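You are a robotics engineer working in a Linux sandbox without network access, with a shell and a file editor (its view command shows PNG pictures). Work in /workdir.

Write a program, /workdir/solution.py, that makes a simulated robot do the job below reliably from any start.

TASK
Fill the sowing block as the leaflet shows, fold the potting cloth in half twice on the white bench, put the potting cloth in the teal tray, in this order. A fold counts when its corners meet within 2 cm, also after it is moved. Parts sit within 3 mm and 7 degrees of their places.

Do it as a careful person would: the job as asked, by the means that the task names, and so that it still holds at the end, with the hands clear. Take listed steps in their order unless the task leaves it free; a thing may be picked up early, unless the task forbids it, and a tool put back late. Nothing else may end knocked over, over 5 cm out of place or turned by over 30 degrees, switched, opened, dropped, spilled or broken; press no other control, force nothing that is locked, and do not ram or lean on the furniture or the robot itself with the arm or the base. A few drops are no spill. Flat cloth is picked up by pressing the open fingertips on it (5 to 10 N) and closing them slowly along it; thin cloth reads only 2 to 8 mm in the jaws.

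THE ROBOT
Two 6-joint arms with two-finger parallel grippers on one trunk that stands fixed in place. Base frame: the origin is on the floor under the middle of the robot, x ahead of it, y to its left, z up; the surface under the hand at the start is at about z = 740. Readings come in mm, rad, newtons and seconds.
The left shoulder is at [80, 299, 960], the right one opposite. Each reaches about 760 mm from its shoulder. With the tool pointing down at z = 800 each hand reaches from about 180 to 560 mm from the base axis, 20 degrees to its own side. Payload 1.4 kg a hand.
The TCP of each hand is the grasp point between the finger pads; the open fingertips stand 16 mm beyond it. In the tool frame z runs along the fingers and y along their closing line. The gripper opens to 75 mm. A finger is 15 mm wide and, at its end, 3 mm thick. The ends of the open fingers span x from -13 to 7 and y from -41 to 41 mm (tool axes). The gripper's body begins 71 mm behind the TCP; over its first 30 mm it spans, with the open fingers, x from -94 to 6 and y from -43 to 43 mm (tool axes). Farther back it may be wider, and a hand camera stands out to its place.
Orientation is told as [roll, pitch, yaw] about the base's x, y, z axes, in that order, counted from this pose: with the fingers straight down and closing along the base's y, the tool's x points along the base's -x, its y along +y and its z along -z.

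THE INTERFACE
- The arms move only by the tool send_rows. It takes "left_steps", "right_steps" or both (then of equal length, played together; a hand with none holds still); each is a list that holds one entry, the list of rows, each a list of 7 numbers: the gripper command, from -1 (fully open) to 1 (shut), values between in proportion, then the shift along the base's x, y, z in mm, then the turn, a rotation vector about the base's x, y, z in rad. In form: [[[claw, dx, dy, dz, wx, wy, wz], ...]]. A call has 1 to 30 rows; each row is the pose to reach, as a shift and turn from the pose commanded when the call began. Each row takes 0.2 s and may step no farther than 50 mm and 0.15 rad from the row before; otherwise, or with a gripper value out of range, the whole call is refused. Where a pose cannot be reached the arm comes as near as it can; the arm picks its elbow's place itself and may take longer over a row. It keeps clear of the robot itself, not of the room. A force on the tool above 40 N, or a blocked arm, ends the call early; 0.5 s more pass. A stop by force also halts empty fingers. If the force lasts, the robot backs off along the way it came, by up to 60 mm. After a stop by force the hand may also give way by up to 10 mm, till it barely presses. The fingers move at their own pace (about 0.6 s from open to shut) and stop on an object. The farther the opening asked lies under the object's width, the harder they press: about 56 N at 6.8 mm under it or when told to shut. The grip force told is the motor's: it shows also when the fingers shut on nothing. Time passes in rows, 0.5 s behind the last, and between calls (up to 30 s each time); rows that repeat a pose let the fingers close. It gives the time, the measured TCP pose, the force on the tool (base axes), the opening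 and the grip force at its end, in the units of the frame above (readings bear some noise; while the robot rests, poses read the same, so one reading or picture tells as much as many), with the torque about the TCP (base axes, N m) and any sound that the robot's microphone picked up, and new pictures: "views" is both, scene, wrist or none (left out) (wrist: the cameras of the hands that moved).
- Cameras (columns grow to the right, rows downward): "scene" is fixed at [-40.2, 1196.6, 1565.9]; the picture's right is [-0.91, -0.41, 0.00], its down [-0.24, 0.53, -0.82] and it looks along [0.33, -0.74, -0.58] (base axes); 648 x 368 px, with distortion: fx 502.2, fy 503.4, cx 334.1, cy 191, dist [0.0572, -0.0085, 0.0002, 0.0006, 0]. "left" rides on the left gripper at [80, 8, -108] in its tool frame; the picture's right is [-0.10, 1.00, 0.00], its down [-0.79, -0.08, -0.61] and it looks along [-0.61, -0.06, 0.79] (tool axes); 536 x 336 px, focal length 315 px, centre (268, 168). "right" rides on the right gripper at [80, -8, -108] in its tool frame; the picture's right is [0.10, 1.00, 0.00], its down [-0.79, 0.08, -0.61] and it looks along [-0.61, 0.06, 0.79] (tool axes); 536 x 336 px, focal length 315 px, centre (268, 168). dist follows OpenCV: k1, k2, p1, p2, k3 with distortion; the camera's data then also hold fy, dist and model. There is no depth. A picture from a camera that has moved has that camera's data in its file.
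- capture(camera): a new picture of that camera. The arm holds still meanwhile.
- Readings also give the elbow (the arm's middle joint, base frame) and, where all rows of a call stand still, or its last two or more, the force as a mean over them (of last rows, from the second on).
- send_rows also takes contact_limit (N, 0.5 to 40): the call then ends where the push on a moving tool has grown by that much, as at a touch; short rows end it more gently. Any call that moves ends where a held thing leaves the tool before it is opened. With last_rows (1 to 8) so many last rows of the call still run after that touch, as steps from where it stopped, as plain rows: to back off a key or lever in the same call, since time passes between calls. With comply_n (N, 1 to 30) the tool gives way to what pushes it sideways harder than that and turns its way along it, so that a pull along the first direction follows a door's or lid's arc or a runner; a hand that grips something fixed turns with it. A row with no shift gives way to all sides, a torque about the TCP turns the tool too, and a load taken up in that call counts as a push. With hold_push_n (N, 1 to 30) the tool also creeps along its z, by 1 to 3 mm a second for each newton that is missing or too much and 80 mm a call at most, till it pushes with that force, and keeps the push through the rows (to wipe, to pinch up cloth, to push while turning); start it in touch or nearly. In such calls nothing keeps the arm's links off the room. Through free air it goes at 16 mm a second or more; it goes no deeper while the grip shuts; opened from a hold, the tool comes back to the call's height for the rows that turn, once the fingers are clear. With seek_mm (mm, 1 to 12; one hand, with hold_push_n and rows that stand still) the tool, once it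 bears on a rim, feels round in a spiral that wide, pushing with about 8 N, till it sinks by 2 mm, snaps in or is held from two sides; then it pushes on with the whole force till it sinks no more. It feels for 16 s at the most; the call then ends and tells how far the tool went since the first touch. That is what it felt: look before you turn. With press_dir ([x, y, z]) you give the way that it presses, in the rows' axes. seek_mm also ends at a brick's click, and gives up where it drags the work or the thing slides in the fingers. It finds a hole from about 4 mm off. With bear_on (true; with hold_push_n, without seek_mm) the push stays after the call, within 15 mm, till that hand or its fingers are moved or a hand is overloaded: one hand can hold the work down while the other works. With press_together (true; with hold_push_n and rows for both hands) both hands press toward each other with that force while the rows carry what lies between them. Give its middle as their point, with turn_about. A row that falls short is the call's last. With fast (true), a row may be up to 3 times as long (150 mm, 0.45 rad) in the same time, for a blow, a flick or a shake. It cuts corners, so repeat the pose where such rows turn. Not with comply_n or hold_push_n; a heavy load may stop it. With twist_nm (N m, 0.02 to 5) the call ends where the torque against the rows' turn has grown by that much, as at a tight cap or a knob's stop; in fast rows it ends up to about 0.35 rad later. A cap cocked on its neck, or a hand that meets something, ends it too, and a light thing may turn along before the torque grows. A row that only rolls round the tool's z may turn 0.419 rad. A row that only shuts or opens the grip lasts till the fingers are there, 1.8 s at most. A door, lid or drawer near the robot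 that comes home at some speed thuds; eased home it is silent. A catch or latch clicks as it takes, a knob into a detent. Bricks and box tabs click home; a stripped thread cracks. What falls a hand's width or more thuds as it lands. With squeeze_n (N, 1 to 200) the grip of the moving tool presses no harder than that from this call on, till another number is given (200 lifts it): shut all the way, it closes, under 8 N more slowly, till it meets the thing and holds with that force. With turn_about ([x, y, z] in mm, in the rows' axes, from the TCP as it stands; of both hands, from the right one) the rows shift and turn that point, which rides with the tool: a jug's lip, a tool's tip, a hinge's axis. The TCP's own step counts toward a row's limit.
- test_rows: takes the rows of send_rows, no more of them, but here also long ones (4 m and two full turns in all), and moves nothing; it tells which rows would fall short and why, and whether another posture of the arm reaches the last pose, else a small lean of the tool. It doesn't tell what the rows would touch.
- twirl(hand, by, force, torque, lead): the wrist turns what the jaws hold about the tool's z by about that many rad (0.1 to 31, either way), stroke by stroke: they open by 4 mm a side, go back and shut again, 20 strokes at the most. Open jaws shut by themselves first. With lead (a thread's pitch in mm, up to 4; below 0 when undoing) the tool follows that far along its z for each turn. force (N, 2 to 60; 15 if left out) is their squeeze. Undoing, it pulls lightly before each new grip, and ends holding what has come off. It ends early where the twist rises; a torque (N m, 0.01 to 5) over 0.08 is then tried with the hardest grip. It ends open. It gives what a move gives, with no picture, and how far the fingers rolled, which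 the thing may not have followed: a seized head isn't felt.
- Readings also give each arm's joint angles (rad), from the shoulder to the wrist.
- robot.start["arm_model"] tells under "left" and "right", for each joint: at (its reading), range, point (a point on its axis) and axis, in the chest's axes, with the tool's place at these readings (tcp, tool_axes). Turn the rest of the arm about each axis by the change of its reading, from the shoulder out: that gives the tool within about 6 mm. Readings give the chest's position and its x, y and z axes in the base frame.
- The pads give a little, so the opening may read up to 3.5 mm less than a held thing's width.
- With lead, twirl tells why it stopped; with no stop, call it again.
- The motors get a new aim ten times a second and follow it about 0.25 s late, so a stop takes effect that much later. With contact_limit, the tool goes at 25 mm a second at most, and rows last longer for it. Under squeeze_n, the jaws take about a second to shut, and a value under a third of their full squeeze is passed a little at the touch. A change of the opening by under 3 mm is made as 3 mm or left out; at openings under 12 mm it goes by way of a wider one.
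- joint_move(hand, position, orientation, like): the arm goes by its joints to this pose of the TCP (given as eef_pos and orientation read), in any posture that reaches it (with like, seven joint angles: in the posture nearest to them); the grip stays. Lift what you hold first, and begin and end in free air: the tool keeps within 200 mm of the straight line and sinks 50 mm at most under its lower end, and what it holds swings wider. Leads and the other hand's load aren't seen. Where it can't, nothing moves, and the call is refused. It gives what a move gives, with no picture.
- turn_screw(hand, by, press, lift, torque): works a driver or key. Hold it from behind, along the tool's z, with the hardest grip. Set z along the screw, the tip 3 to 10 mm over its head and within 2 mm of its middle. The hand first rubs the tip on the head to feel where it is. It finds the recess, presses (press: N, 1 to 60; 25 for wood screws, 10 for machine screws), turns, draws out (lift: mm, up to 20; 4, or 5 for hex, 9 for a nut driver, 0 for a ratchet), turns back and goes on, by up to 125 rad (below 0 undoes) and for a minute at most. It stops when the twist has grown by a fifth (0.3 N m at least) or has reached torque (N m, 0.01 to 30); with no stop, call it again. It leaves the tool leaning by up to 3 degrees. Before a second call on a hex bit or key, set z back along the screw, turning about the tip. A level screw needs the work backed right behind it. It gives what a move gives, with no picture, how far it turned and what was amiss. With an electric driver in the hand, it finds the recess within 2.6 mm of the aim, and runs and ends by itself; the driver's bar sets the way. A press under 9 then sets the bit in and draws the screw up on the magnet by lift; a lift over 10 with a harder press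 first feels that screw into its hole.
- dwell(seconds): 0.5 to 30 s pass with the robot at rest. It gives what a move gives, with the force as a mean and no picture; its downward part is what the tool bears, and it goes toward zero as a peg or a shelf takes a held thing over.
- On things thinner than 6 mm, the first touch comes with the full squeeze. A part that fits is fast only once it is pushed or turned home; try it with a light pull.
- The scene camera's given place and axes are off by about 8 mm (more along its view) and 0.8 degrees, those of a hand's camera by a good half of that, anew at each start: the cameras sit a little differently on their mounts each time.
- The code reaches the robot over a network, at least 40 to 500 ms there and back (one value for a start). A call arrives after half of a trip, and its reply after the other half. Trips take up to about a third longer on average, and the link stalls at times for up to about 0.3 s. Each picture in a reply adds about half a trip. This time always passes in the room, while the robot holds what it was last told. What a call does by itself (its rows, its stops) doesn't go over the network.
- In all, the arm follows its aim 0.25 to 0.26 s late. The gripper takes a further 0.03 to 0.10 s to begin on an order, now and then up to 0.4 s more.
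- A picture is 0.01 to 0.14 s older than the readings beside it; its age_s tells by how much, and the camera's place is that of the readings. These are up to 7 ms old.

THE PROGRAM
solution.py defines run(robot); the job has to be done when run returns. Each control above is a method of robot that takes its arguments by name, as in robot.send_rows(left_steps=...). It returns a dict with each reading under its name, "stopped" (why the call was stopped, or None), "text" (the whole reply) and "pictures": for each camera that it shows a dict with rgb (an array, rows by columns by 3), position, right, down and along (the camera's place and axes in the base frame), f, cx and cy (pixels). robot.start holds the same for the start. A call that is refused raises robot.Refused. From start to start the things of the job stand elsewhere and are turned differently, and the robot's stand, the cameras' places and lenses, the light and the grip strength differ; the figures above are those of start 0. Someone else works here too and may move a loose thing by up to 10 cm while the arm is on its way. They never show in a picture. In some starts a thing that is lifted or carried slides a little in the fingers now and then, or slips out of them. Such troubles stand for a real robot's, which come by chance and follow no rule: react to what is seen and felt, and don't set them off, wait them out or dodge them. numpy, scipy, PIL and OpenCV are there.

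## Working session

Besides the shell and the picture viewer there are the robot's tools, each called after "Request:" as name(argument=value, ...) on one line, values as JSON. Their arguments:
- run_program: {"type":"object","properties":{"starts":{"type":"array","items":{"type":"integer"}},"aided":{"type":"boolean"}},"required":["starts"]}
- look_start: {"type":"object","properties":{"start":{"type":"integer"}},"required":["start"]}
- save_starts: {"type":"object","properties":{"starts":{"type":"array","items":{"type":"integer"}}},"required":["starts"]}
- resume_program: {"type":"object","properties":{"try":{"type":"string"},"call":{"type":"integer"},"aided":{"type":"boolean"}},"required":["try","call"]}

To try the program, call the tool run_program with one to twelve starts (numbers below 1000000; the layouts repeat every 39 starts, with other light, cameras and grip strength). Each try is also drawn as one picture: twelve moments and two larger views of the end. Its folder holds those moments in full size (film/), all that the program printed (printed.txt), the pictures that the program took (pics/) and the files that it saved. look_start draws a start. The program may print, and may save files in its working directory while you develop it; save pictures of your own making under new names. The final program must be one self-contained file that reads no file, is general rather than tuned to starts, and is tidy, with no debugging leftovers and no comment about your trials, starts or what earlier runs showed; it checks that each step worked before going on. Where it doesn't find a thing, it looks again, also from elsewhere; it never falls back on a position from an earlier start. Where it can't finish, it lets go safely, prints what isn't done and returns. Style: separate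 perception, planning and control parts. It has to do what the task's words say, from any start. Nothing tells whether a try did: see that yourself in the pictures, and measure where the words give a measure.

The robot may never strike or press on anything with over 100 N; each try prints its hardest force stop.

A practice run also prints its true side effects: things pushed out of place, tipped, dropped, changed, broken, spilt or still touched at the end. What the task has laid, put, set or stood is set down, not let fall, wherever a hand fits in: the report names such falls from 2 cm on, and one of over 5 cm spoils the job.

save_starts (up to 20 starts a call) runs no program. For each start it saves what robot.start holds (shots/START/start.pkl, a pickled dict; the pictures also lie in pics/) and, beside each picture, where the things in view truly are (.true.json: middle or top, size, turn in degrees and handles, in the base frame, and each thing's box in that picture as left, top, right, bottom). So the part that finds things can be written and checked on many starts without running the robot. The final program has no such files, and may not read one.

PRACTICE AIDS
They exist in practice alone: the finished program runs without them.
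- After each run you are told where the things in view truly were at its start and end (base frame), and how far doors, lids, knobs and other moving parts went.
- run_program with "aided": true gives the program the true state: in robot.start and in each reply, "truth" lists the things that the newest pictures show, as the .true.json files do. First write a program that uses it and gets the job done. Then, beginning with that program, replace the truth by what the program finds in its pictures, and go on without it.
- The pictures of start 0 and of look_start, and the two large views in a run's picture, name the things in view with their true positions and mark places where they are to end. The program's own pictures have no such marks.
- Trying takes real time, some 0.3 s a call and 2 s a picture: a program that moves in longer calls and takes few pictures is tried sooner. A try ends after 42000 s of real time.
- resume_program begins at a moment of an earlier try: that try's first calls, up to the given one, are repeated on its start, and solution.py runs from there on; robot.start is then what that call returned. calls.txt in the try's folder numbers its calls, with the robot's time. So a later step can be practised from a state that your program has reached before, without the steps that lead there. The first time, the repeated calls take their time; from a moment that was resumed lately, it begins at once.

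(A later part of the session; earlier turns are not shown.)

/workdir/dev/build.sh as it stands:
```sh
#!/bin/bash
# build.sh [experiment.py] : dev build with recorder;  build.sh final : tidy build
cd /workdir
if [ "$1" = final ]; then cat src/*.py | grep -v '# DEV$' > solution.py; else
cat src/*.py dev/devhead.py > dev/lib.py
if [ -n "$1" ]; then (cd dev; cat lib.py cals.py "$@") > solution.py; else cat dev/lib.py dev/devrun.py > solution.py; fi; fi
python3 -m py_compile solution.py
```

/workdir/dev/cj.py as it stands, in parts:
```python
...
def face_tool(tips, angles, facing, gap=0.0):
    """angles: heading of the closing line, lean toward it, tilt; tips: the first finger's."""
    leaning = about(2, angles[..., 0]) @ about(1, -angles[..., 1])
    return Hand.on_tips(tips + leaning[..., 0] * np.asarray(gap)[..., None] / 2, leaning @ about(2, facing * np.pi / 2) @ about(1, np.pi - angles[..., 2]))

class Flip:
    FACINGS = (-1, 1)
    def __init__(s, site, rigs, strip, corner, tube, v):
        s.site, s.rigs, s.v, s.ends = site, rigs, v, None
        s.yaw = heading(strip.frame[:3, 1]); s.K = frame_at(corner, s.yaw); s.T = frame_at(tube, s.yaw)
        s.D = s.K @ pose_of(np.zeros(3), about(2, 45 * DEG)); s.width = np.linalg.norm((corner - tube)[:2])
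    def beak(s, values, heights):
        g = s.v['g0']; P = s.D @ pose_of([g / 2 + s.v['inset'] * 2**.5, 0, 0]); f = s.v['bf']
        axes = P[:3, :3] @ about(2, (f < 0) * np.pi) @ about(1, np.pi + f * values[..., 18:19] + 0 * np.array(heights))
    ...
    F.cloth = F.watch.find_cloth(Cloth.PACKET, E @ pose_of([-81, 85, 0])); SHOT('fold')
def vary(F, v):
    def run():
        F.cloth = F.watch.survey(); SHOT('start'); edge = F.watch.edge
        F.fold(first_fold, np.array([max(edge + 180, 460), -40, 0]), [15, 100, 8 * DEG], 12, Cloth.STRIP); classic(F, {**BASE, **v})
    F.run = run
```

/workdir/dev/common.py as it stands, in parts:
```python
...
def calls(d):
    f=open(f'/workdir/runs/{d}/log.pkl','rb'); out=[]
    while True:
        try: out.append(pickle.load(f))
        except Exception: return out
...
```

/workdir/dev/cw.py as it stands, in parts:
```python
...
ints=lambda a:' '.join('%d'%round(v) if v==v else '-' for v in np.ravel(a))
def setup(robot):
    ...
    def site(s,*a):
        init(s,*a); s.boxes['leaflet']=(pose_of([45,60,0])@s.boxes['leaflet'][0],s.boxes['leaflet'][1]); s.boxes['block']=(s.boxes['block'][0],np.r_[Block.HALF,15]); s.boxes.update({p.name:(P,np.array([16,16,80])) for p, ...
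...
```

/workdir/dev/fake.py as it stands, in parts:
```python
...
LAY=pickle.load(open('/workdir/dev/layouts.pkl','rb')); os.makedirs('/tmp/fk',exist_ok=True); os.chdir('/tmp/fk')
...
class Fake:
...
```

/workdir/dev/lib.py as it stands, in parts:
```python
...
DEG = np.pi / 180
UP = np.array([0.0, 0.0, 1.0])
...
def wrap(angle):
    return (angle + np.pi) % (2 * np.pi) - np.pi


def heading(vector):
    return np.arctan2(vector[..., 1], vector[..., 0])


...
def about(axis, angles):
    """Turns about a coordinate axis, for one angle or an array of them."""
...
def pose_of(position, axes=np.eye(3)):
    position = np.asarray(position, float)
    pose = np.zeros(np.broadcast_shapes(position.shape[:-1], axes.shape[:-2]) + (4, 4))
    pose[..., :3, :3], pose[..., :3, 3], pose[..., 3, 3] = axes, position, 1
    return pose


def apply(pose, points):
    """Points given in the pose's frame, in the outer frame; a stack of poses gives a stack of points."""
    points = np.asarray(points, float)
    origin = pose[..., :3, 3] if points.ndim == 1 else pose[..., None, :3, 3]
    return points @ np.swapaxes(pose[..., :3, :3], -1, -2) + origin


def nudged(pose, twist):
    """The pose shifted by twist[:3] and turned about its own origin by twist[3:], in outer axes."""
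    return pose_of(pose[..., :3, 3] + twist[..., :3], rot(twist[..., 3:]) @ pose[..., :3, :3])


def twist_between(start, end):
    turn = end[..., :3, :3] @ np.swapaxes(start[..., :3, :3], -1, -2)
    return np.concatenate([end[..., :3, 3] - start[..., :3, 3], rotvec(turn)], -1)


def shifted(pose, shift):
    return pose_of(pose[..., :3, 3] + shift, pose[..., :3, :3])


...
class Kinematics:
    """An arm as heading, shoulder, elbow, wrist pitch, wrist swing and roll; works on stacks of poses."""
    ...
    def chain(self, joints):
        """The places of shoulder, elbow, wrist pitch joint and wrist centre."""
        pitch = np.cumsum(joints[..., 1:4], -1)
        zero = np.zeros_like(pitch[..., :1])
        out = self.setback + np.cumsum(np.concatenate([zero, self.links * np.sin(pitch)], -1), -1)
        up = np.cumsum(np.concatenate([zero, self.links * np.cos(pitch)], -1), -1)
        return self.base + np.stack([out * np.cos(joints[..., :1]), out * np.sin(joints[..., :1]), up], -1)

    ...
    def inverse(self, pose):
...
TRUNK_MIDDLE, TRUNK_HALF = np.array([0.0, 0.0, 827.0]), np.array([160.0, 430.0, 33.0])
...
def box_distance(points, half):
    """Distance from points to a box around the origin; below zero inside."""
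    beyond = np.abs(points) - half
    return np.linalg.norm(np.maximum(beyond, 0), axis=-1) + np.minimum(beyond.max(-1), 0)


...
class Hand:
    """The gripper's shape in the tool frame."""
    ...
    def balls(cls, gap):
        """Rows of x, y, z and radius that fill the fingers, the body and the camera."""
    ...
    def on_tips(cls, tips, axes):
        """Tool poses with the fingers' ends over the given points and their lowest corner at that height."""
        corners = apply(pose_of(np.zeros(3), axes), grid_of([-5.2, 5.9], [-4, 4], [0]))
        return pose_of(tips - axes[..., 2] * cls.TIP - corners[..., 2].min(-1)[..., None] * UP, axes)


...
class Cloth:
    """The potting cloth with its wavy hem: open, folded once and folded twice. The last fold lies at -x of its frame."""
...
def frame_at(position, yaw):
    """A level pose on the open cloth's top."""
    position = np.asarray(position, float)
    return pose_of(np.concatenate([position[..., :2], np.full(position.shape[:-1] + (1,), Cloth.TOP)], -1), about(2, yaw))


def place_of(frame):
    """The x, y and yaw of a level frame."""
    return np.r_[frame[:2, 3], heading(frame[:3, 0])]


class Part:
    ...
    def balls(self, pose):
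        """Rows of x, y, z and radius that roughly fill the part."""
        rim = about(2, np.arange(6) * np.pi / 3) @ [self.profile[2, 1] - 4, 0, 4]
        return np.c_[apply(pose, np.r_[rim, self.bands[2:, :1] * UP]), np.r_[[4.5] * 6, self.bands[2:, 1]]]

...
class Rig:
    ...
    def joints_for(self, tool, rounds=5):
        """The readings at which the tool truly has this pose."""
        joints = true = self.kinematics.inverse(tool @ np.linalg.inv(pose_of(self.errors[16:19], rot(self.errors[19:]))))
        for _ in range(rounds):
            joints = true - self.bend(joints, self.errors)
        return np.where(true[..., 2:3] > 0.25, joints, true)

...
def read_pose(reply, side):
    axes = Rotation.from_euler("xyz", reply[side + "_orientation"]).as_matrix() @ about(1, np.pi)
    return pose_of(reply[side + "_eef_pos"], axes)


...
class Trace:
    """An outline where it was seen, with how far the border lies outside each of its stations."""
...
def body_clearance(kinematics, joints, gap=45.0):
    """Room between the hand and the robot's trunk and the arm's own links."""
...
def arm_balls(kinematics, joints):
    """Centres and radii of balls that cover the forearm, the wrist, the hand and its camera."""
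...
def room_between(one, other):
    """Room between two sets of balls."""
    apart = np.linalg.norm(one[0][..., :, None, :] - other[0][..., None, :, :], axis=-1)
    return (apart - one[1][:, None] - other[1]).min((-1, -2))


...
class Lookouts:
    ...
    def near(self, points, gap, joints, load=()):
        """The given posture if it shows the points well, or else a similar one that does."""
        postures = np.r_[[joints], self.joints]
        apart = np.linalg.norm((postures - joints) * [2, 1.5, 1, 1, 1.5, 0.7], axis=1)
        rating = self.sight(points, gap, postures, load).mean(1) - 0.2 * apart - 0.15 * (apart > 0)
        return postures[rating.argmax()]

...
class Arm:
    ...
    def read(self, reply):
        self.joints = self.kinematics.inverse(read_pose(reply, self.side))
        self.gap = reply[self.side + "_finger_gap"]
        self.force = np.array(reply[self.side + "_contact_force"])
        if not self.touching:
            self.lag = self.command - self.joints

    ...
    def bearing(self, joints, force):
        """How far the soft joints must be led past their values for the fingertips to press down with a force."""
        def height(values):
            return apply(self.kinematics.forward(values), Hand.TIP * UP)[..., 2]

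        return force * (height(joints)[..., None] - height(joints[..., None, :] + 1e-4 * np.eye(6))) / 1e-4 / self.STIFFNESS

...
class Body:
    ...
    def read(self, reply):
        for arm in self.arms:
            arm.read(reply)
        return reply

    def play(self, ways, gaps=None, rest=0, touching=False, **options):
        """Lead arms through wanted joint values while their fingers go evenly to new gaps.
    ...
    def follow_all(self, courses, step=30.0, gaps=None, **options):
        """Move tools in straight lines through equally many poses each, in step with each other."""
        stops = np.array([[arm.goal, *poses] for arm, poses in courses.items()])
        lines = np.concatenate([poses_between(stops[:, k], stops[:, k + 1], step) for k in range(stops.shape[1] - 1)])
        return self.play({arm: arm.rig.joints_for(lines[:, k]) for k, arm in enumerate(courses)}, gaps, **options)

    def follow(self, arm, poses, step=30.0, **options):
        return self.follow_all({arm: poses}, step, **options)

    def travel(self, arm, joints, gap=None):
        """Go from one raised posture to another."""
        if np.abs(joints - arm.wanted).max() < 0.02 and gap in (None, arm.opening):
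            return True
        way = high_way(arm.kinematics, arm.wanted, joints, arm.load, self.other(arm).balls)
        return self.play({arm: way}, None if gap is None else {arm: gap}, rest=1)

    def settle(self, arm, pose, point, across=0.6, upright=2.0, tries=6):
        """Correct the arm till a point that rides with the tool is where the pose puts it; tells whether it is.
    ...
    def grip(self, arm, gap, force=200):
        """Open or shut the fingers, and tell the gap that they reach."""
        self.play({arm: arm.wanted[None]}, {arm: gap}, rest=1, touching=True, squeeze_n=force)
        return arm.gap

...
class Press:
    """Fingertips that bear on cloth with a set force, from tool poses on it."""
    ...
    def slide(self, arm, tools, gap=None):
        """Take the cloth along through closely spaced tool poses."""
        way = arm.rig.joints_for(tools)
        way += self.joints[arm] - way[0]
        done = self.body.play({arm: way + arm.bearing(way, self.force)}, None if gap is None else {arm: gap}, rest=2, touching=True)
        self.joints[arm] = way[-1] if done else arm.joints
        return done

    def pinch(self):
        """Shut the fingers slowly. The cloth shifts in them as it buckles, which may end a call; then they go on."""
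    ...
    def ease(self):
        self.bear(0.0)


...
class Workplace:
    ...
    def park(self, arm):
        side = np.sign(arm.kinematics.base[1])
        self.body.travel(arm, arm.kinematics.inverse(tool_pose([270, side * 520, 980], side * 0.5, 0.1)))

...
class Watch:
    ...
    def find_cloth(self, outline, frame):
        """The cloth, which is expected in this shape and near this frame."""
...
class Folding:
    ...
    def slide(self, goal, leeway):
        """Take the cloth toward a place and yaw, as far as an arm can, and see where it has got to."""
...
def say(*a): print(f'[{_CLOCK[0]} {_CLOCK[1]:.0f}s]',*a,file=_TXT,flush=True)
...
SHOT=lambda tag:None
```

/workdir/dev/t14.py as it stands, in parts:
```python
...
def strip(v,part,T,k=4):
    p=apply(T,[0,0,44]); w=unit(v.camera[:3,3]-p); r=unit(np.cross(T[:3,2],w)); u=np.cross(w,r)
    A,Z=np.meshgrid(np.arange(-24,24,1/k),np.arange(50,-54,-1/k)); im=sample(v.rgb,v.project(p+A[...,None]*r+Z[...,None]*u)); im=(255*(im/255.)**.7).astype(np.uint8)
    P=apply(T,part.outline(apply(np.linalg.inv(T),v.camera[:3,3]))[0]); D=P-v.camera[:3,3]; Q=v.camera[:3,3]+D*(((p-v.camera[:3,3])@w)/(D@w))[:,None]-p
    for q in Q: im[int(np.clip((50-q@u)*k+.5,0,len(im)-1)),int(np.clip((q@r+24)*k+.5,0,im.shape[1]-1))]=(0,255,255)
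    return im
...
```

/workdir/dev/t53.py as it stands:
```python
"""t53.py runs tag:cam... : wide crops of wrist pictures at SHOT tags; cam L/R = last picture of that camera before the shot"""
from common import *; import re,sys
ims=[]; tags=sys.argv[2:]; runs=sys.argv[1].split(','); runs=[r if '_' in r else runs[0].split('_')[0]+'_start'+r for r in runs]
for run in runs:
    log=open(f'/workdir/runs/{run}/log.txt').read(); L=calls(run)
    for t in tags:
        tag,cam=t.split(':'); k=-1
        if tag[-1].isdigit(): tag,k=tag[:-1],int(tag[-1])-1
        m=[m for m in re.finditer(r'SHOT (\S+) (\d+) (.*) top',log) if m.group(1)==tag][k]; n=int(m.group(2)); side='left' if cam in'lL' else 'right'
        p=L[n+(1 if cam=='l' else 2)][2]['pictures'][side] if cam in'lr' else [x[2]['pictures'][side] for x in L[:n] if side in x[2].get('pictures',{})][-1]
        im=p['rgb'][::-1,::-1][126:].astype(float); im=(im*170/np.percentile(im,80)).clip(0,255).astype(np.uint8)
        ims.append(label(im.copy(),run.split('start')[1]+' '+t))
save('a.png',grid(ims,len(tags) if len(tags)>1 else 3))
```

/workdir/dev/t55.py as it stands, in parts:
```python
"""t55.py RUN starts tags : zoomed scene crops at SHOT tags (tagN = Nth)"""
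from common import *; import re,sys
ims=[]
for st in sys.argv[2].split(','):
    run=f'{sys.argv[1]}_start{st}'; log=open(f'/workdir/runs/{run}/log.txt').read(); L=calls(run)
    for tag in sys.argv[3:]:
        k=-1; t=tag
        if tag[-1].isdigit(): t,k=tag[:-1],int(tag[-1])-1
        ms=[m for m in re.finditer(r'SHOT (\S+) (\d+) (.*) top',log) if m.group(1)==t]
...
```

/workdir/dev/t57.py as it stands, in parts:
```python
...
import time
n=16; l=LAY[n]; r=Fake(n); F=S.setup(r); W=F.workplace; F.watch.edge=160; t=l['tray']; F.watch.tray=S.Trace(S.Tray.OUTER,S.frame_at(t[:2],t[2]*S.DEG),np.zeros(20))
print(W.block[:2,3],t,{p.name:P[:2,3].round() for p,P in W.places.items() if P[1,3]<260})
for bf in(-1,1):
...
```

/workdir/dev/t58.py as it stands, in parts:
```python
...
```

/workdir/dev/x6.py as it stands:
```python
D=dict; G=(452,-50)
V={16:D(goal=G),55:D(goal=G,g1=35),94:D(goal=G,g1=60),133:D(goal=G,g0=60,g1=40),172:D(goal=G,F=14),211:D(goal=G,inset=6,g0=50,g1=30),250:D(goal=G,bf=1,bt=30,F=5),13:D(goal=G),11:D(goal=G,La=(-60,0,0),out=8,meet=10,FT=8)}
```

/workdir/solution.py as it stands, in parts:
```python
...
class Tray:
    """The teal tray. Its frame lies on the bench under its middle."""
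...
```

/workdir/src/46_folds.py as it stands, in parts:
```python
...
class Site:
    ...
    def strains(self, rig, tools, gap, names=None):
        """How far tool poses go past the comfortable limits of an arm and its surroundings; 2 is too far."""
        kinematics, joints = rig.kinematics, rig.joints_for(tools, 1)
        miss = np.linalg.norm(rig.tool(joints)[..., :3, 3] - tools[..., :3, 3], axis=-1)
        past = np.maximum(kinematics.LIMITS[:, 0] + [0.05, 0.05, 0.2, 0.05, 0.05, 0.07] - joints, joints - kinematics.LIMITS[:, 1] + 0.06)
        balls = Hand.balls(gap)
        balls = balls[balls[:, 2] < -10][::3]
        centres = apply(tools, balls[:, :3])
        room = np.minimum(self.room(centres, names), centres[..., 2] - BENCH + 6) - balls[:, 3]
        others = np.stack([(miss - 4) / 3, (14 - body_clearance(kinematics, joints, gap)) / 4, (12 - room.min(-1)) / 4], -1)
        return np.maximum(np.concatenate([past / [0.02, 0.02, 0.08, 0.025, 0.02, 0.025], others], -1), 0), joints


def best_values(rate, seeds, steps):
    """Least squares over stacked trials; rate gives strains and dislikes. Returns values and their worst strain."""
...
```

View /workdir/view/a.png

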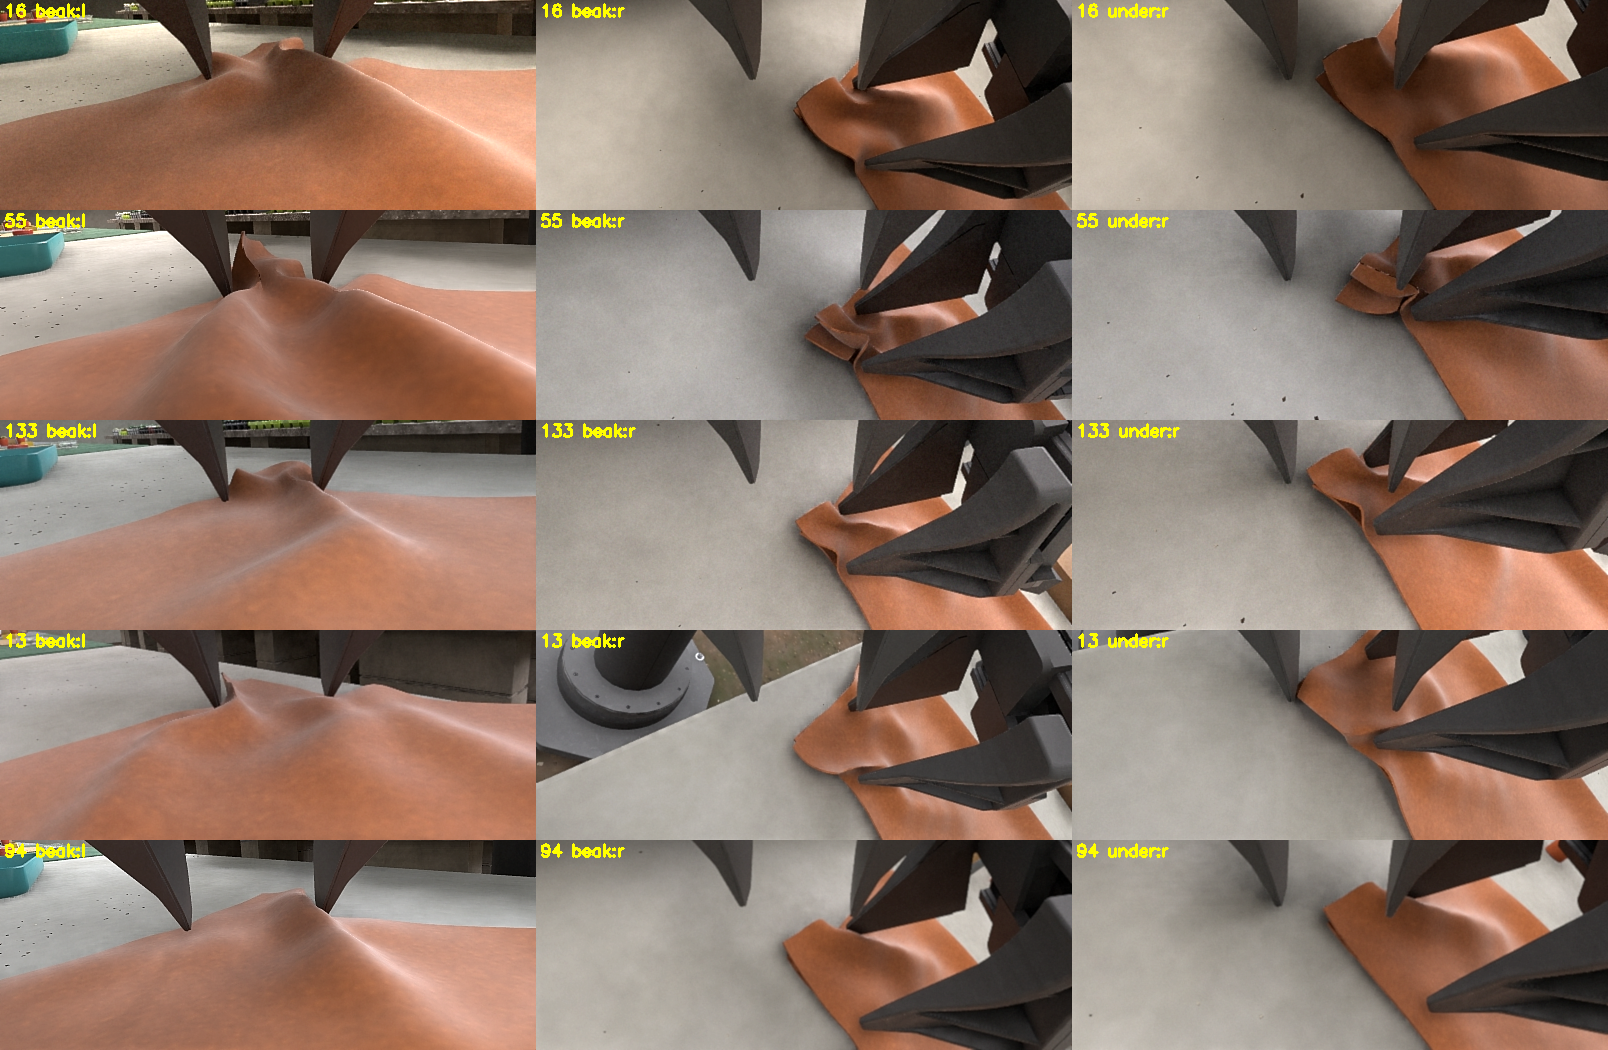

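```bash
cd /workdir/dev; python3 t53.py 048_start16,133,13,94 over:l pinched:l laid:r; cp ../view/a.png ../view/b.png; python3 t55.py 048 133,13,94 over hang in laid fold
```

```text
(no output)
```

View /workdir/view/b.png

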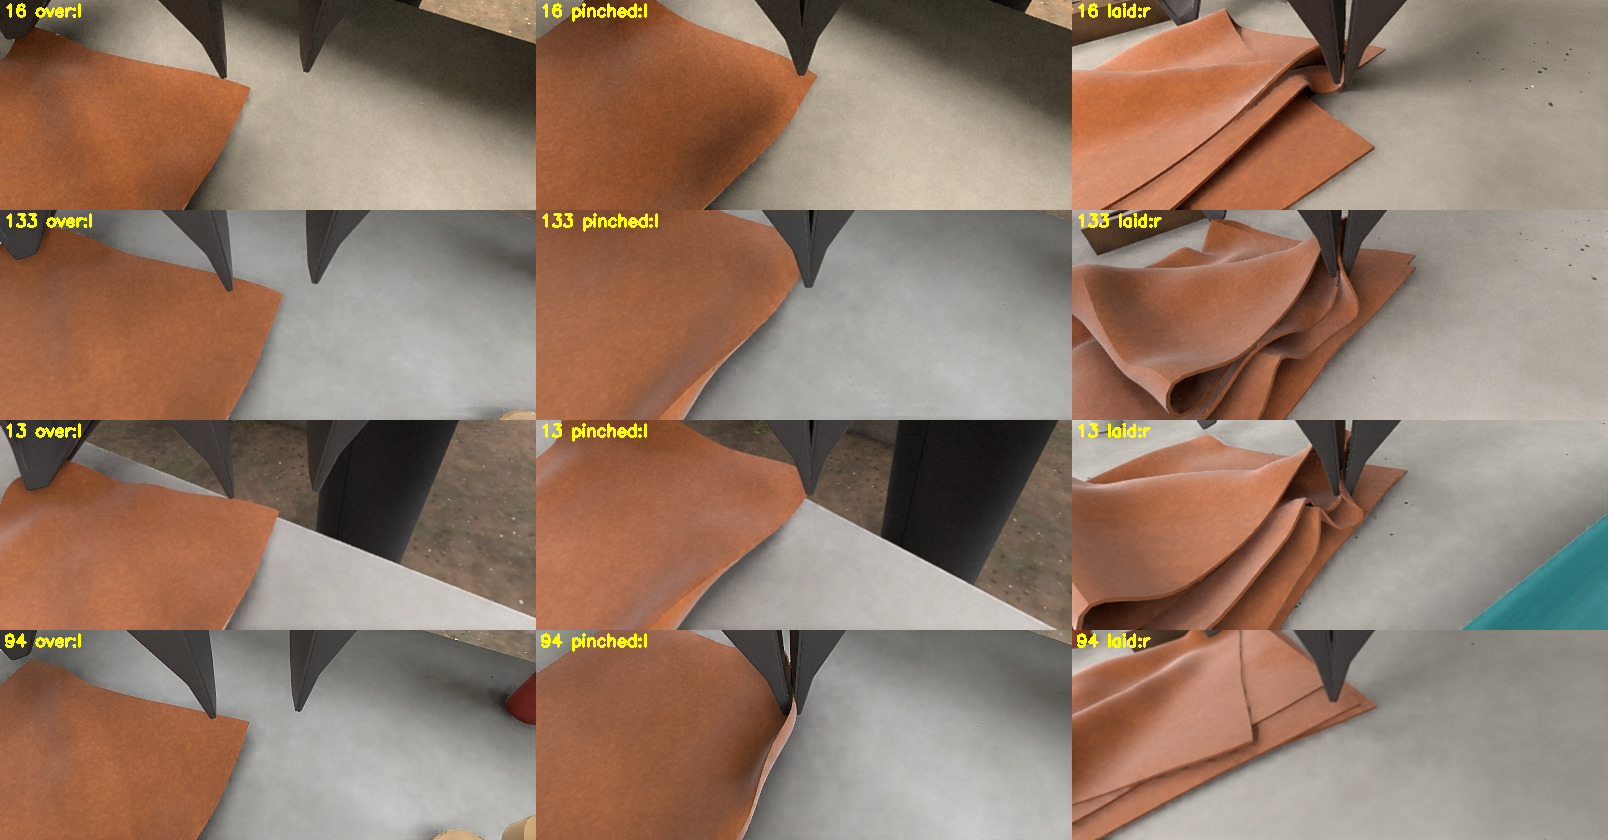

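View /workdir/view/a.png

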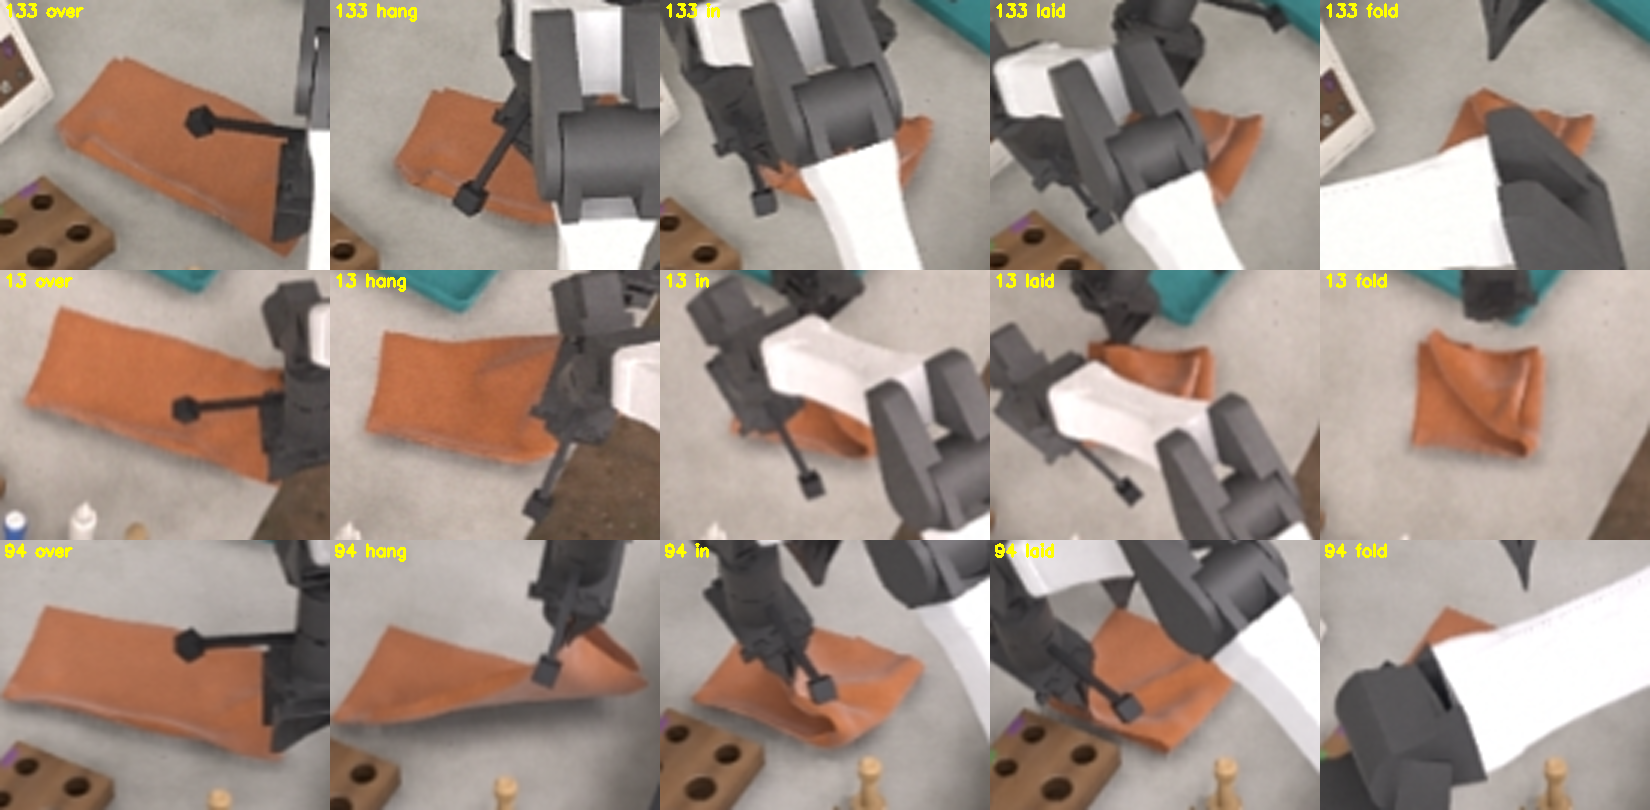

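```bash
cd /workdir
cd dev; cat > t59.py <<'E'
from common import *; import lib as S
from lib import *
L=calls('048_start11'); k=Kinematics(L[0][2],'right')
for i,c in enumerate(L):
    if c[0]=='send_rows' and "robot's body" in c[2]['text']:
        P=read_pose(c[2],'right'); J=k.inverse(P); g=c[2]['right_finger_gap']; B=Hand.balls(g); C=apply(P,B[:,:3]); d=box_distance(C-TRUNK_MIDDLE,TRUNK_HALF)-B[:,3]; ch=k.chain(J)
        print(i,P[:3,3].round(),(J/DEG).round(),'body',body_clearance(k,J,g).round(1),'ball',B[d[:-1].argmin()],d[:-1].min().round(1),'last',d[-1].round(),'wrist',ch[2].round(),ch[3].round())
E
python3 t59.py | head -4
```

```text
136 [ 270. -146.  826.] [  29.  -14.  151.   14.  -25. -104.] body 17.0 ball [-82.  42. -77.  15.] 8.1 last 59.0 wrist [ 172. -237. 1032.] [ 204. -219.  968.]
141 [ 270. -146.  826.] [  29.  -14.  151.   13.  -25. -104.] body 16.9 ball [-82.  42. -77.  15.] 7.9 last 59.0 wrist [ 172. -237. 1032.] [ 204. -219.  968.]
142 [ 270. -146.  826.] [  29.  -14.  151.   13.  -25. -104.] body 16.9 ball [-82.  42. -77.  15.] 7.9 last 59.0 wrist [ 172. -237. 1032.] [ 204. -219.  968.]
143 [ 270. -146.  826.] [  29.  -14.  151.   13.  -25. -104.] body 16.9 ball [-82.  42. -77.  15.] 7.9 last 59.0 wrist [ 172. -237. 1032.] [ 204. -219.  968.]
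```

```bash
cd /workdir; sed -i 's/(14 - body_clearance(kinematics, joints, gap)) \/ 4/(14 - body_clearance(kinematics, joints, Hand.OPEN)) \/ 4/' src/46_folds.py
python3 - <<'E'
s=open('dev/cj.py').read()
head=s[:s.index('class Flip:')]
new='''def hands_apart(a, ga, b, gb):
    A, B = Hand.balls(ga)[:-1], Hand.balls(gb)[:-1]
    return room_between((apply(a, A[:, :3]), A[:, 3]), (apply(b, B[:, :3]), B[:, 3]))

class Flip:
    FACINGS = (-1, 1)
    def __init__(s, site, rigs, strip, corner, tube, v):
        s.site, s.rigs, s.v, s.ends = site, rigs, v, None
        s.yaw = heading(strip.frame[:3, 1]); s.K = frame_at(corner, s.yaw); s.T = frame_at(tube, s.yaw); s.width = np.linalg.norm((corner - tube)[:2])
        s.D = s.K @ pose_of([0, v['u'], 0], about(2, v['delta'] * DEG))
    def beak(s, values):
        """above, near, on the cloth, presenting"""
        v = s.v; P = s.D @ pose_of([v['depth'], 0, 0]); tilt = values[..., 18:19] * ([1, 1, 1, 0] if v['up'] else [1, 1, 1, 1]) + values[..., 20:21] * ([0, 0, 0, 1] if v['up'] else [0] * 4)
        return Hand.on_tips(P[:3, 3] + np.outer([110, 45, 0, v['up']], UP), P[:3, :3] @ about(1, np.pi + tilt))
    def angles(s, values, hand, weights):
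        return np.asarray(weights) @ values[..., 9 * hand:9 * hand + 9].reshape(values.shape[:-1] + (3, 3)) + [s.yaw, 0, 0]
    def take(s, values, point=None):
        v = s.v; G = v['G']; D = pose_of(apply(s.D, [v['bite'], 0, v['z']]) if point is None else point, s.D[:3, :3])
        st = np.array([[-60, 100 - v['z'], G], [-50, max(25 - v['z'], 8), G], [-35, -v['low'], G], [0, -v['low'], G], [0, 0, 0]], float)
        return face_tool(apply(D, st[:, :2] @ [[1, 0, 0], [0, 0, 1]]), s.angles(values, 1, [[1, 0, 0]] * len(st)), 1, st[:, 2])
    def clamp(s, values):
        G = s.v['GT']; a = s.angles(values, 0, [[1, 0, 0]] * 4); way = about(2, a[..., 0])[..., 0]
        st = np.array([[-s.v['out'], 110, G], [-s.v['out'], 40, G], [-s.v['out'], 0, G], [s.v['meet'], 0, 0]], float)
        return face_tool(apply(s.T, [s.v['along'], 0, 0]) + way * st[:, :1] + st[:, 1:2] * UP, a, -1, st[:, 2])
    def carry(s, values, shares, ends=None):
        """shares: 0 start, 1 hang, 2 end"""
        v = s.v; shares = np.asarray(shares, float); w = np.stack([np.interp(shares, [0, 1, 2], e) for e in np.eye(3)], -1); out = []
        H = v['H']; x = values[..., 19:20]; ahead = s.K[:3, 0]
        starts = [apply(s.T, [v['along'], -v['meet'], 0]), apply(s.D, [v['held'], 0, 0])]
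        for hand in (0, 1):
            a = starts[hand] + 0 * x; b = a + ahead * x + H * UP
            c = a + ahead * (x + 200) + 8 * UP if ends is None else ends[hand] + 0 * x
            out.append(face_tool(w @ np.stack([a + hand * (10 * UP + v['slack'] * s.K[:3, 1]), b, c], -2), s.angles(values, hand, w), s.FACINGS[hand]))
        return out
    def strains(s, values):
        v = s.v; L, R = s.rigs; carry = s.carry(values, np.linspace(0, 2, 7), s.ends); take, beak, clamp = s.take(values), s.beak(values), s.clamp(values)
        sb, jb = s.site.strains(L, beak, 75); st, jt = s.site.strains(R, take, v['G']); sc, jc = s.site.strains(L, clamp, v['GT'])
        (sl, jl), (sr, jr) = [s.site.strains(rig, np.concatenate([c, shifted(c[:, -1:], [20, 0, 25]), shifted(c[:, -1:], [0, 0, 100])], 1), 20) for rig, c in zip(s.rigs, carry)]
        room = lambda a, b: room_between(arm_balls(L.kinematics, a), arm_balls(R.kinematics, b))
        s.parts = dict(beak=sb, take=st, clamp=sc, left=sl, right=sr, r1=(-25 - room(jb[:, 3:], jt)) / 4, r2=(10 - room(jc, jr[:, :1])) / 4, r3=(10 - room(jl, jr)) / 4,
                       hands=(5 - hands_apart(beak[:, 3:], max(v['g1'], 4), take[:, 3:4], v['G'])) / 1.5)
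        return np.concatenate([np.maximum(p, 0).reshape(len(values), -1) for p in s.parts.values()], 1)
    def plan(s):
        v = s.v; liked = np.r_[np.array([*v['La'], 0, 0, 25, *v['Le'], v['delta'], v['lean'], 0, 0, 0, 25, -v['delta'], -25, 0 if v['delta'] else 15, v['bt']]) * DEG, 0, v['pt'] * DEG]
        leeway = np.r_[np.array([6, 2, 8, 20, 20, 15, 12, 12, 15, 8, 4, 8, 20, 20, 15, 12, 12, 15, 8]) * DEG, 30, 5 * DEG]
        if s.ends is not None:
            free = np.isin(np.arange(21), (6, 7, 8, 15, 16, 17)); liked = np.where(free, liked, s.values); leeway = np.where(free, leeway, leeway / 300)
        s.values, strain = best_values(lambda x: (s.strains(x), (x - liked) / leeway), [liked], leeway); return strain
    def tell(s):
        s.strains(s.values[None]); return ints(s.values / np.r_[[DEG] * 19, 1, DEG]) + ' ' + ' '.join('%s%s=%.1f' % (k, [int(i) for i in np.unravel_index(p.argmax(), p.shape)[1:]], p.max()) for k, p in s.parts.items() if p.max() > .7)

BASE = dict(delta=45, u=0, depth=50, g0=75, g1=0, bt=15, pt=33, up=10, F=10, G=36, bite=26, z=24, low=10, held=20, lean=42, GT=36, out=10, meet=6, along=10, slack=22, H=150, La=(-65, 0, 0), Le=(60, -30, 0), goal=(425, -50, 20))
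ARCH = dict(delta=0, u=41, depth=30, g0=66, g1=40, bt=30, up=0, G=32, bite=12, z=0, low=0, held=15, lean=45)
def corners(F): return np.array(F.robot.T['potting cloth']['own_corners'])
def flip_for(F, v):
    c = F.cloth; P = apply(np.linalg.inv(c.frame), c.points)
    K = apply(c.frame, [P[0, 0] - 2, P[19, 1] + 2, 0]); T = apply(c.frame, [P[14, 0], P[15, 1], 0])
    flip = Flip(F.watch.site, F.rigs, c, K, T, v); return flip, flip.plan()
def classic(F, v):
    b = F.body; L, R = b.arms; goal = np.array([*v['goal'][:2], (v['goal'][2] - 90) * DEG])
    for attempt in range(4):
        miss = place_of(F.cloth.frame) - goal
        if abs(wrap(miss[2])) < 10 * DEG and np.abs(miss[:2]).max() < 18: break
        F.slide(goal, [12, 12, 5 * DEG])
    flip, strain = flip_for(F, v); x = flip.values; say('RESULT plan %.1f' % strain, flip.tell())
    if strain > 3: return
    fmt = lambda P: ' '.join(ints(p).replace(' ', ',') for p in P); rel = lambda fr, idx: fmt(apply(np.linalg.inv(fr), corners(F)[idx]))
    C = corners(F); near = np.argsort(np.linalg.norm(C - flip.K[:3, 3], axis=1)); far = np.sort(near[2:]); near = np.sort(near[:2]); flat = rel(flip.D, near)
    beak, take = flip.beak(x), flip.take(x)
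    F.workplace.park(R); b.travel(L, L.rig.joints_for(beak[0]), v['g0']); b.follow(L, beak[1:2], 20)
    press = Press(b, {L: beak[2]}, v['F']); n = int((v['g0'] - v['g1']) / 5)
    hold = lambda g: b.play({L: np.tile(press.joints[L] + L.bearing(press.joints[L], v['F']), (n, 1))}, {L: g}, rest=2, touching=True, squeeze_n=200)
    if v['up']: press.pinch(); press.ease(); b.follow(L, beak[3:], 6, rest=1, touching=True)
    else: hold(v['g1'])
    b.travel(R, R.rig.joints_for(take[0]), v['G']); b.follow(R, take[1:2], 20, rest=1); SHOT('beak'); say('RESULT flat', flat, 'beak', L.gap, rel(flip.D, near))
    if v['up']:
        P = apply(np.linalg.inv(flip.D), corners(F)[near]); take = flip.take(x, apply(flip.D, [v['bite'], np.clip(P[:, 1].mean() / 2, -4, 4), np.clip(P[:, 2].min() - 2, v['low'], v['z'])]))
    lift = 0 if v['up'] else 5; b.follow(R, [shifted(take[2], lift * UP)], 10, rest=1); b.settle(R, shifted(take[2], lift * UP), Hand.TIP * UP, 1.5, 2); b.follow(R, take[2:4], 4, touching=True, rest=1); SHOT('under'); under = rel(flip.D, near)
    def close(arm, a, c):
        way = np.array([nudged(a, twist_between(a, c) * k) for k in np.linspace(0.125, 1, 8)]); b.play({arm: arm.rig.joints_for(way)}, {arm: 0.0}, rest=2, touching=True); b.grip(arm, 0.0)
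    close(R, *take[3:]); held = lambda: fmt(apply(np.linalg.inv(R.pose), corners(F)[near]) - [0, 0, 16])
    SHOT('gripped'); say('RESULT under', under, 'grip', R.gap, held())
    if v['up']: b.grip(L, 25.)
    else: press.ease()
    b.follow(L, [L.goal @ pose_of([0, 0, -45]), shifted(L.goal @ pose_of([0, 0, -45]), 65 * UP)], 12)
    start = flip.carry(x, [0])[1]; b.follow(R, shifted(start, -v['slack'] * flip.K[:3, 1]), 6, touching=True, rest=1)
    clamp = flip.clamp(x); b.travel(L, L.rig.joints_for(clamp[0]), v['GT']); b.follow(L, clamp[1:2], 20, rest=1); SHOT('over')
    press = Press(b, {L: clamp[2]}, v.get('FT', 5)); b.follow(R, start, 6, touching=True); way = np.array([nudged(clamp[2], twist_between(*clamp[2:]) * k) for k in np.linspace(0, 1, 8)])
    press.slide(L, way, 0.0); b.grip(L, 0.0); press.ease()
    go = lambda sh, ends=None, **k: b.follow_all(dict(zip(b.arms, flip.carry(x, sh, ends))), 20, **k)
    go([0.15], touching=True, rest=1); SHOT('pinched')
    go(np.linspace(0.3, 1, 6), rest=1); SHOT('hang'); say('RESULT hang', L.gap, R.gap, held(), 'far', rel(flip.K, far))
    def ends():
        E = frame_at(corners(F)[far].mean(0), flip.yaw); k = apply(np.linalg.inv(flip.K) @ flip.D, [v['held'], 0, 0]); return [apply(E, [-v['along'], flip.width - v['meet'] - 3, 12]), apply(E, [-k[0], k[1], 8])]
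    e = flip.ends = ends(); strain = flip.plan(); x = flip.values; say('RESULT replan %.1f' % strain, flip.tell()[20:]); go(np.linspace(1.1, 1.7, 7), e, rest=1); SHOT('in'); mid = rel(flip.K, far)
    e = ends(); go(np.linspace(1.8, 2, 3), e, rest=1); SHOT('laid'); say('RESULT mid', mid, 'laid', L.gap, R.gap, rel(flip.K, near), 'far', rel(flip.K, far))
    for arm, out in ((L, [20, 12, 0]), (R, [22, -v['delta'] / 3, 0])):
        b.grip(arm, 16.0); b.follow(arm, [shifted(arm.goal, flip.K[:3, :3] @ out), shifted(arm.goal, flip.K[:3, :3] @ out + 25 * UP)], 8)
    b.follow_all({a: [shifted(a.goal, [-25, 0, 85])] for a in b.arms}, 12); E = frame_at(corners(F)[far].mean(0), flip.yaw)
    F.cloth = F.watch.find_cloth(Cloth.PACKET, E @ pose_of([-81, 85, 0])); SHOT('fold')
'''
open('dev/cj.py','w').write(head+new+s[s.index('def vary(F, v):'):])
E
dev/build.sh cw.py cj.py x6.py; cd dev; python3 - <<'E'
s=open('t57.py').read()
s=s[:s.index('print(W.block')]+'''
for name,V in(('B',{}),('A',S.ARCH)):
  for g in((455,-40,0),(440,-30,10),(425,-40,20),(430,-10,20),(410,-40,30)):
    F.cloth=S.Trace(S.Cloth.STRIP,S.frame_at(g[:2],(g[2]-90)*DEG),np.zeros(20)); t0=time.time(); flip,st=S.flip_for(F,{**S.BASE,**V}); print(name,g,'%.1f'%st,flip.tell(),'%.1fs'%(time.time()-t0))
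'''
open('t57.py','w').write(s)
E
python3 t57.py
```

```text
B (455, -40, 0) 2.6 -65 0 0 -1 1 25 65 -29 10 41 35 23 0 1 25 -51 -17 7 15 -23 37 take[1, 7]=2.6 hands[0]=0.8 1.2s
B (440, -30, 10) 2.1 -65 0 8 1 0 26 61 -30 1 30 33 19 1 2 26 -48 -19 13 15 -21 35 take[1, 7]=2.1 0.5s
B (425, -40, 20) 4.7 -61 0 22 0 0 25 60 -30 0 17 32 11 12 0 30 -49 -16 14 35 -19 38 beak[2, 5]=4.7 take[1, 7]=0.8 right[0, 7]=1.8 r3[0]=0.7 0.5s
B (430, -10, 20) 1.9 -60 0 16 2 -2 27 59 -22 2 26 35 7 3 5 26 -51 -17 15 34 -28 37 beak[2, 5]=1.9 take[1, 7]=0.9 right[0, 7]=1.4 0.8s
B (410, -40, 30) 36.4 -57 -1 29 2 -4 29 60 -30 0 7 34 4 0 6 25 -48 -14 13 99 -21 31 beak[2, 8]=36.4 take[1, 2]=1.3 right[0, 7]=2.6 r3[0]=1.0 0.5s
A (455, -40, 0) 7.2 -49 -3 40 -11 -3 42 62 -31 12 -1 40 -1 6 10 27 -18 -16 20 5 -21 33 beak[0, 3]=1.5 take[1, 7]=7.2 r3[0]=1.3 hands[0]=4.4 0.7s
A (440, -30, 10) 7.2 -59 6 44 -9 -8 59 62 -29 4 -2 35 -2 3 18 22 -21 -13 26 8 -5 33 beak[0, 3]=2.7 take[1, 7]=7.2 right[0, 7]=1.7 r3[0]=1.0 hands[0]=5.1 0.8s
A (425, -40, 20) 9.9 -62 -2 16 3 -19 39 63 -32 11 28 42 14 26 4 18 -14 -6 23 13 2 33 beak[0, 3]=9.9 take[1, 7]=7.2 right[0, 7]=3.8 hands[0]=3.1 0.7s
A (430, -10, 20) 7.2 -70 -1 15 16 -14 47 61 -20 17 36 40 8 29 11 18 -14 -6 30 15 -8 33 beak[0, 3]=3.1 take[1, 7]=7.2 right[0, 7]=2.4 hands[0]=1.9 1.1s
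A (410, -40, 30) 8.5 -47 -6 33 -9 -5 55 62 -29 22 26 32 -2 15 5 14 -25 -3 16 16 11 33 beak[0, 3]=8.5 take[1, 7]=7.2 right[0, 7]=5.4 r3[0]=1.3 hands[0]=3.4 0.7s
```

```bash
cd /workdir; sed -i "s/st = np.array(\[\[-60, 100 - v\['z'\], G\], \[-50, max(25 - v\['z'\], 8), G\], \[-35, -v\['low'\], G\]/k = -22 - v['bite'] * (.7 if v['up'] else .3); st = np.array([[k, 100 - v['z'], G], [k, max(25 - v['z'], 8), G], [k, -v['low'], G]/" dev/cj.py; dev/build.sh cw.py cj.py x6.py; cd dev; cat > t57.py <<'E'
import sys; sys.argv=['x']; exec(open('/workdir/dev/fake.py').read().split("if __name__")[0])
from solution import about,DEG,pose_of,Hand,apply,UP
n=12; l=LAY[n]; r=Fake(n); F=S.setup(r); W=F.workplace; F.watch.edge=303; t=l['tray']; F.watch.tray=S.Trace(S.Tray.OUTER,S.frame_at(t[:2],t[2]*S.DEG),np.zeros(20))
for name,V in(('B',{}),('A',S.ARCH),('A2',{**S.ARCH,'lean':38,'G':28,'depth':36})):
  for g in((480,-20,0),(495,0,0),(510,20,0),(480,0,10)):
    F.cloth=S.Trace(S.Cloth.STRIP,S.frame_at(g[:2],(g[2]-90)*DEG),np.zeros(20)); flip,st=S.flip_for(F,{**S.BASE,**V}); print(name,g,'%.1f'%st,flip.tell())
E
python3 t57.py
```

```text
B (480, -20, 0) 0.5 -62 0 -8 3 3 34 61 -26 13 51 44 8 11 16 33 -55 -22 18 15 -26 33 
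B (495, 0, 0) 1.9 -46 -1 -19 1 -1 24 58 -17 14 54 51 10 44 0 33 -53 -22 23 15 -28 33 clamp[3, 8]=1.9 r2[1]=1.1
B (510, 20, 0) 5.7 -37 -4 41 -15 -11 26 77 -39 20 38 40 4 16 1 20 -66 -37 32 15 18 31 beak[3, 8]=1.5 clamp[3, 8]=5.7 left[0, 8]=5.3
B (480, 0, 10) 0.3 -64 0 5 6 -5 32 55 -15 4 44 46 2 6 9 28 -53 -17 22 15 -39 33 
A (480, -20, 0) 2.5 -33 -7 12 3 1 58 57 -27 11 17 58 -10 37 14 16 -15 -14 28 5 -46 33 beak[0, 2]=0.9 take[4, 8]=2.5 clamp[3, 8]=2.5 r2[2]=1.6 r3[0]=1.8
A (495, 0, 0) 4.8 -60 -12 17 -4 -13 32 77 -28 21 14 55 14 18 -1 37 -13 5 43 4 37 33 take[4, 8]=0.8 clamp[3, 8]=4.8 left[0, 8]=4.2 r1[0]=3.0 r2[2]=0.8 r3[0]=0.7 hands[0]=3.0
A (510, 20, 0) 4.2 -24 -2 59 -17 9 35 96 -40 8 0 48 3 -26 -20 16 4 15 52 6 23 33 beak[0, 2]=0.8 clamp[3, 8]=4.2 left[0, 8]=4.2
A (480, 0, 10) 1.9 -58 -1 13 4 1 53 52 -14 13 25 54 -1 1 0 28 4 14 20 2 6 33 take[4, 8]=1.2 clamp[3, 8]=1.9 r1[0]=1.8 r2[2]=1.1 r3[0]=1.1 hands[0]=1.3
A2 (480, -20, 0) 3.5 -63 -5 14 3 2 41 63 -25 12 21 53 1 10 12 30 -5 -3 26 3 -27 33 clamp[3, 8]=3.5 left[0, 8]=1.6 r1[0]=2.6 r2[2]=2.1 r3[0]=2.0 hands[0]=1.8
A2 (495, 0, 0) 5.2 -43 -11 41 -29 -5 48 73 -59 22 8 43 -4 14 -3 15 -1 12 33 5 26 33 beak[0, 2]=1.1 clamp[3, 8]=5.2 left[0, 8]=4.9
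A2 (510, 20, 0) 5.7 -37 -4 41 -10 -4 42 70 -37 24 -13 49 13 -19 -23 29 -17 0 47 5 20 33 beak[0, 2]=1.1 clamp[3, 8]=5.7 left[0, 8]=5.3 right[0, 8]=0.8 r1[0]=0.8
A2 (480, 0, 10) 2.6 -64 -5 18 7 0 45 50 -13 10 18 51 1 5 5 29 -7 6 29 3 -11 33 clamp[3, 8]=2.5 r1[0]=2.6 r2[2]=1.3 r3[0]=1.3 hands[0]=0.7
```

```bash
cd /workdir; cat > dev/x6.py <<'E'
D=dict; G=(447,-35,8); CA=D(); CB=D(out=-5,GT=44,meet=20,along=14,slack=20,FT=10); CC=D(GT=50,out=8,meet=0,slack=42,along=14,FT=8)
V={16:D(goal=G,**CA),55:D(goal=G,g0=62,depth=43,bite=21,z=20,**CB),94:D(goal=G,g0=54,depth=39,bite=18,z=18,**CC),133:D(goal=G,F=16,**CB),172:D(goal=G,bt=28,up=15,**CC),
   211:D(goal=G,g1=20,up=0,bt=30,z=0,low=0,bite=16,G=42,**CA),250:D(goal=G,g0=66,depth=44,bite=22,z=22,pt=38,**CC),12:D(goal=(480,-20,3),g0=66,depth=44,bite=22,z=22,**CB)}
E
dev/build.sh cw.py cj.py x6.py; cd dev; python3 t58.py 16 211 250 12 2>&1 | cut -c1-220 | grep -v '^plan'
```

```text
slide 0 0.1 [452.56 -34.83 -79.97 -39.43  91.23   0.23   0.    30.43]
RESULT plan 1.0 -63 0 6 -3 2 27 56 -27 7 38 37 7 6 7 23 -46 -18 17 15 -18 33 take[2, 2]=1.0
CLOSE 55 4 5 8 |CLOSE 56 1 3 6 |CLOSE 57 0 13 7 |RESULT replan 1.0 30 1 38 37 7 6 7 23 -47 -21 10 15 -18 33 take[2, 2]=1.0
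16 done 143 room 6
slide 0 0.1 [451.33 -32.97 -79.95 -39.41  59.34   0.16   0.91  21.02]
RESULT plan 0.9 -64 0 5 -3 2 28 58 -30 5 40 37 4 6 6 24 -48 -17 15 30 -20 33 take[2, 2]=0.9
CLOSE 102 8 10 -1 |CLOSE 103 0 10 0 |CLOSE 104 0 2 8 |CLOSE 117 4 5 8 |CLOSE 118 1 3 6 |CLOSE 119 0 13 7 |RESULT replan 0.9 30 1 40 37 4 6 6 24 -47 -21 10 30 -20 33 take[2, 2]=0.9
211 done 139 room -1
slide 1 0.2 [451.72 -33.96 -81.55 -39.33  51.78   0.02   0.04 -12.28]
RESULT plan 0.9 -66 1 12 2 -2 25 61 -27 6 36 37 13 -1 -1 23 -48 -24 20 15 -14 39 take[2, 2]=0.9
CLOSE 178 6 7 1 |CLOSE 179 0 10 2 |CLOSE 183 2 13 10 |RESULT replan 0.9 -30 1 36 37 13 -1 -1 23 -49 -19 7 15 -14 39 take[2, 2]=0.9
250 done 143 room 1
slide 0 2.4 [492.67 -25.98 -77.13 -39.38  47.63   0.07   6.14  24.96]
RESULT plan 0.3 -63 0 14 5 -2 33 62 -30 7 38 45 -4 5 9 23 -55 -17 26 15 -31 33 
CLOSE 248 1 3 8 |CLOSE 249 0 13 10 |RESULT replan 0.3 -31 4 38 45 -4 5 9 23 -52 -14 22 15 -31 33 
12 done 143 room 8
```

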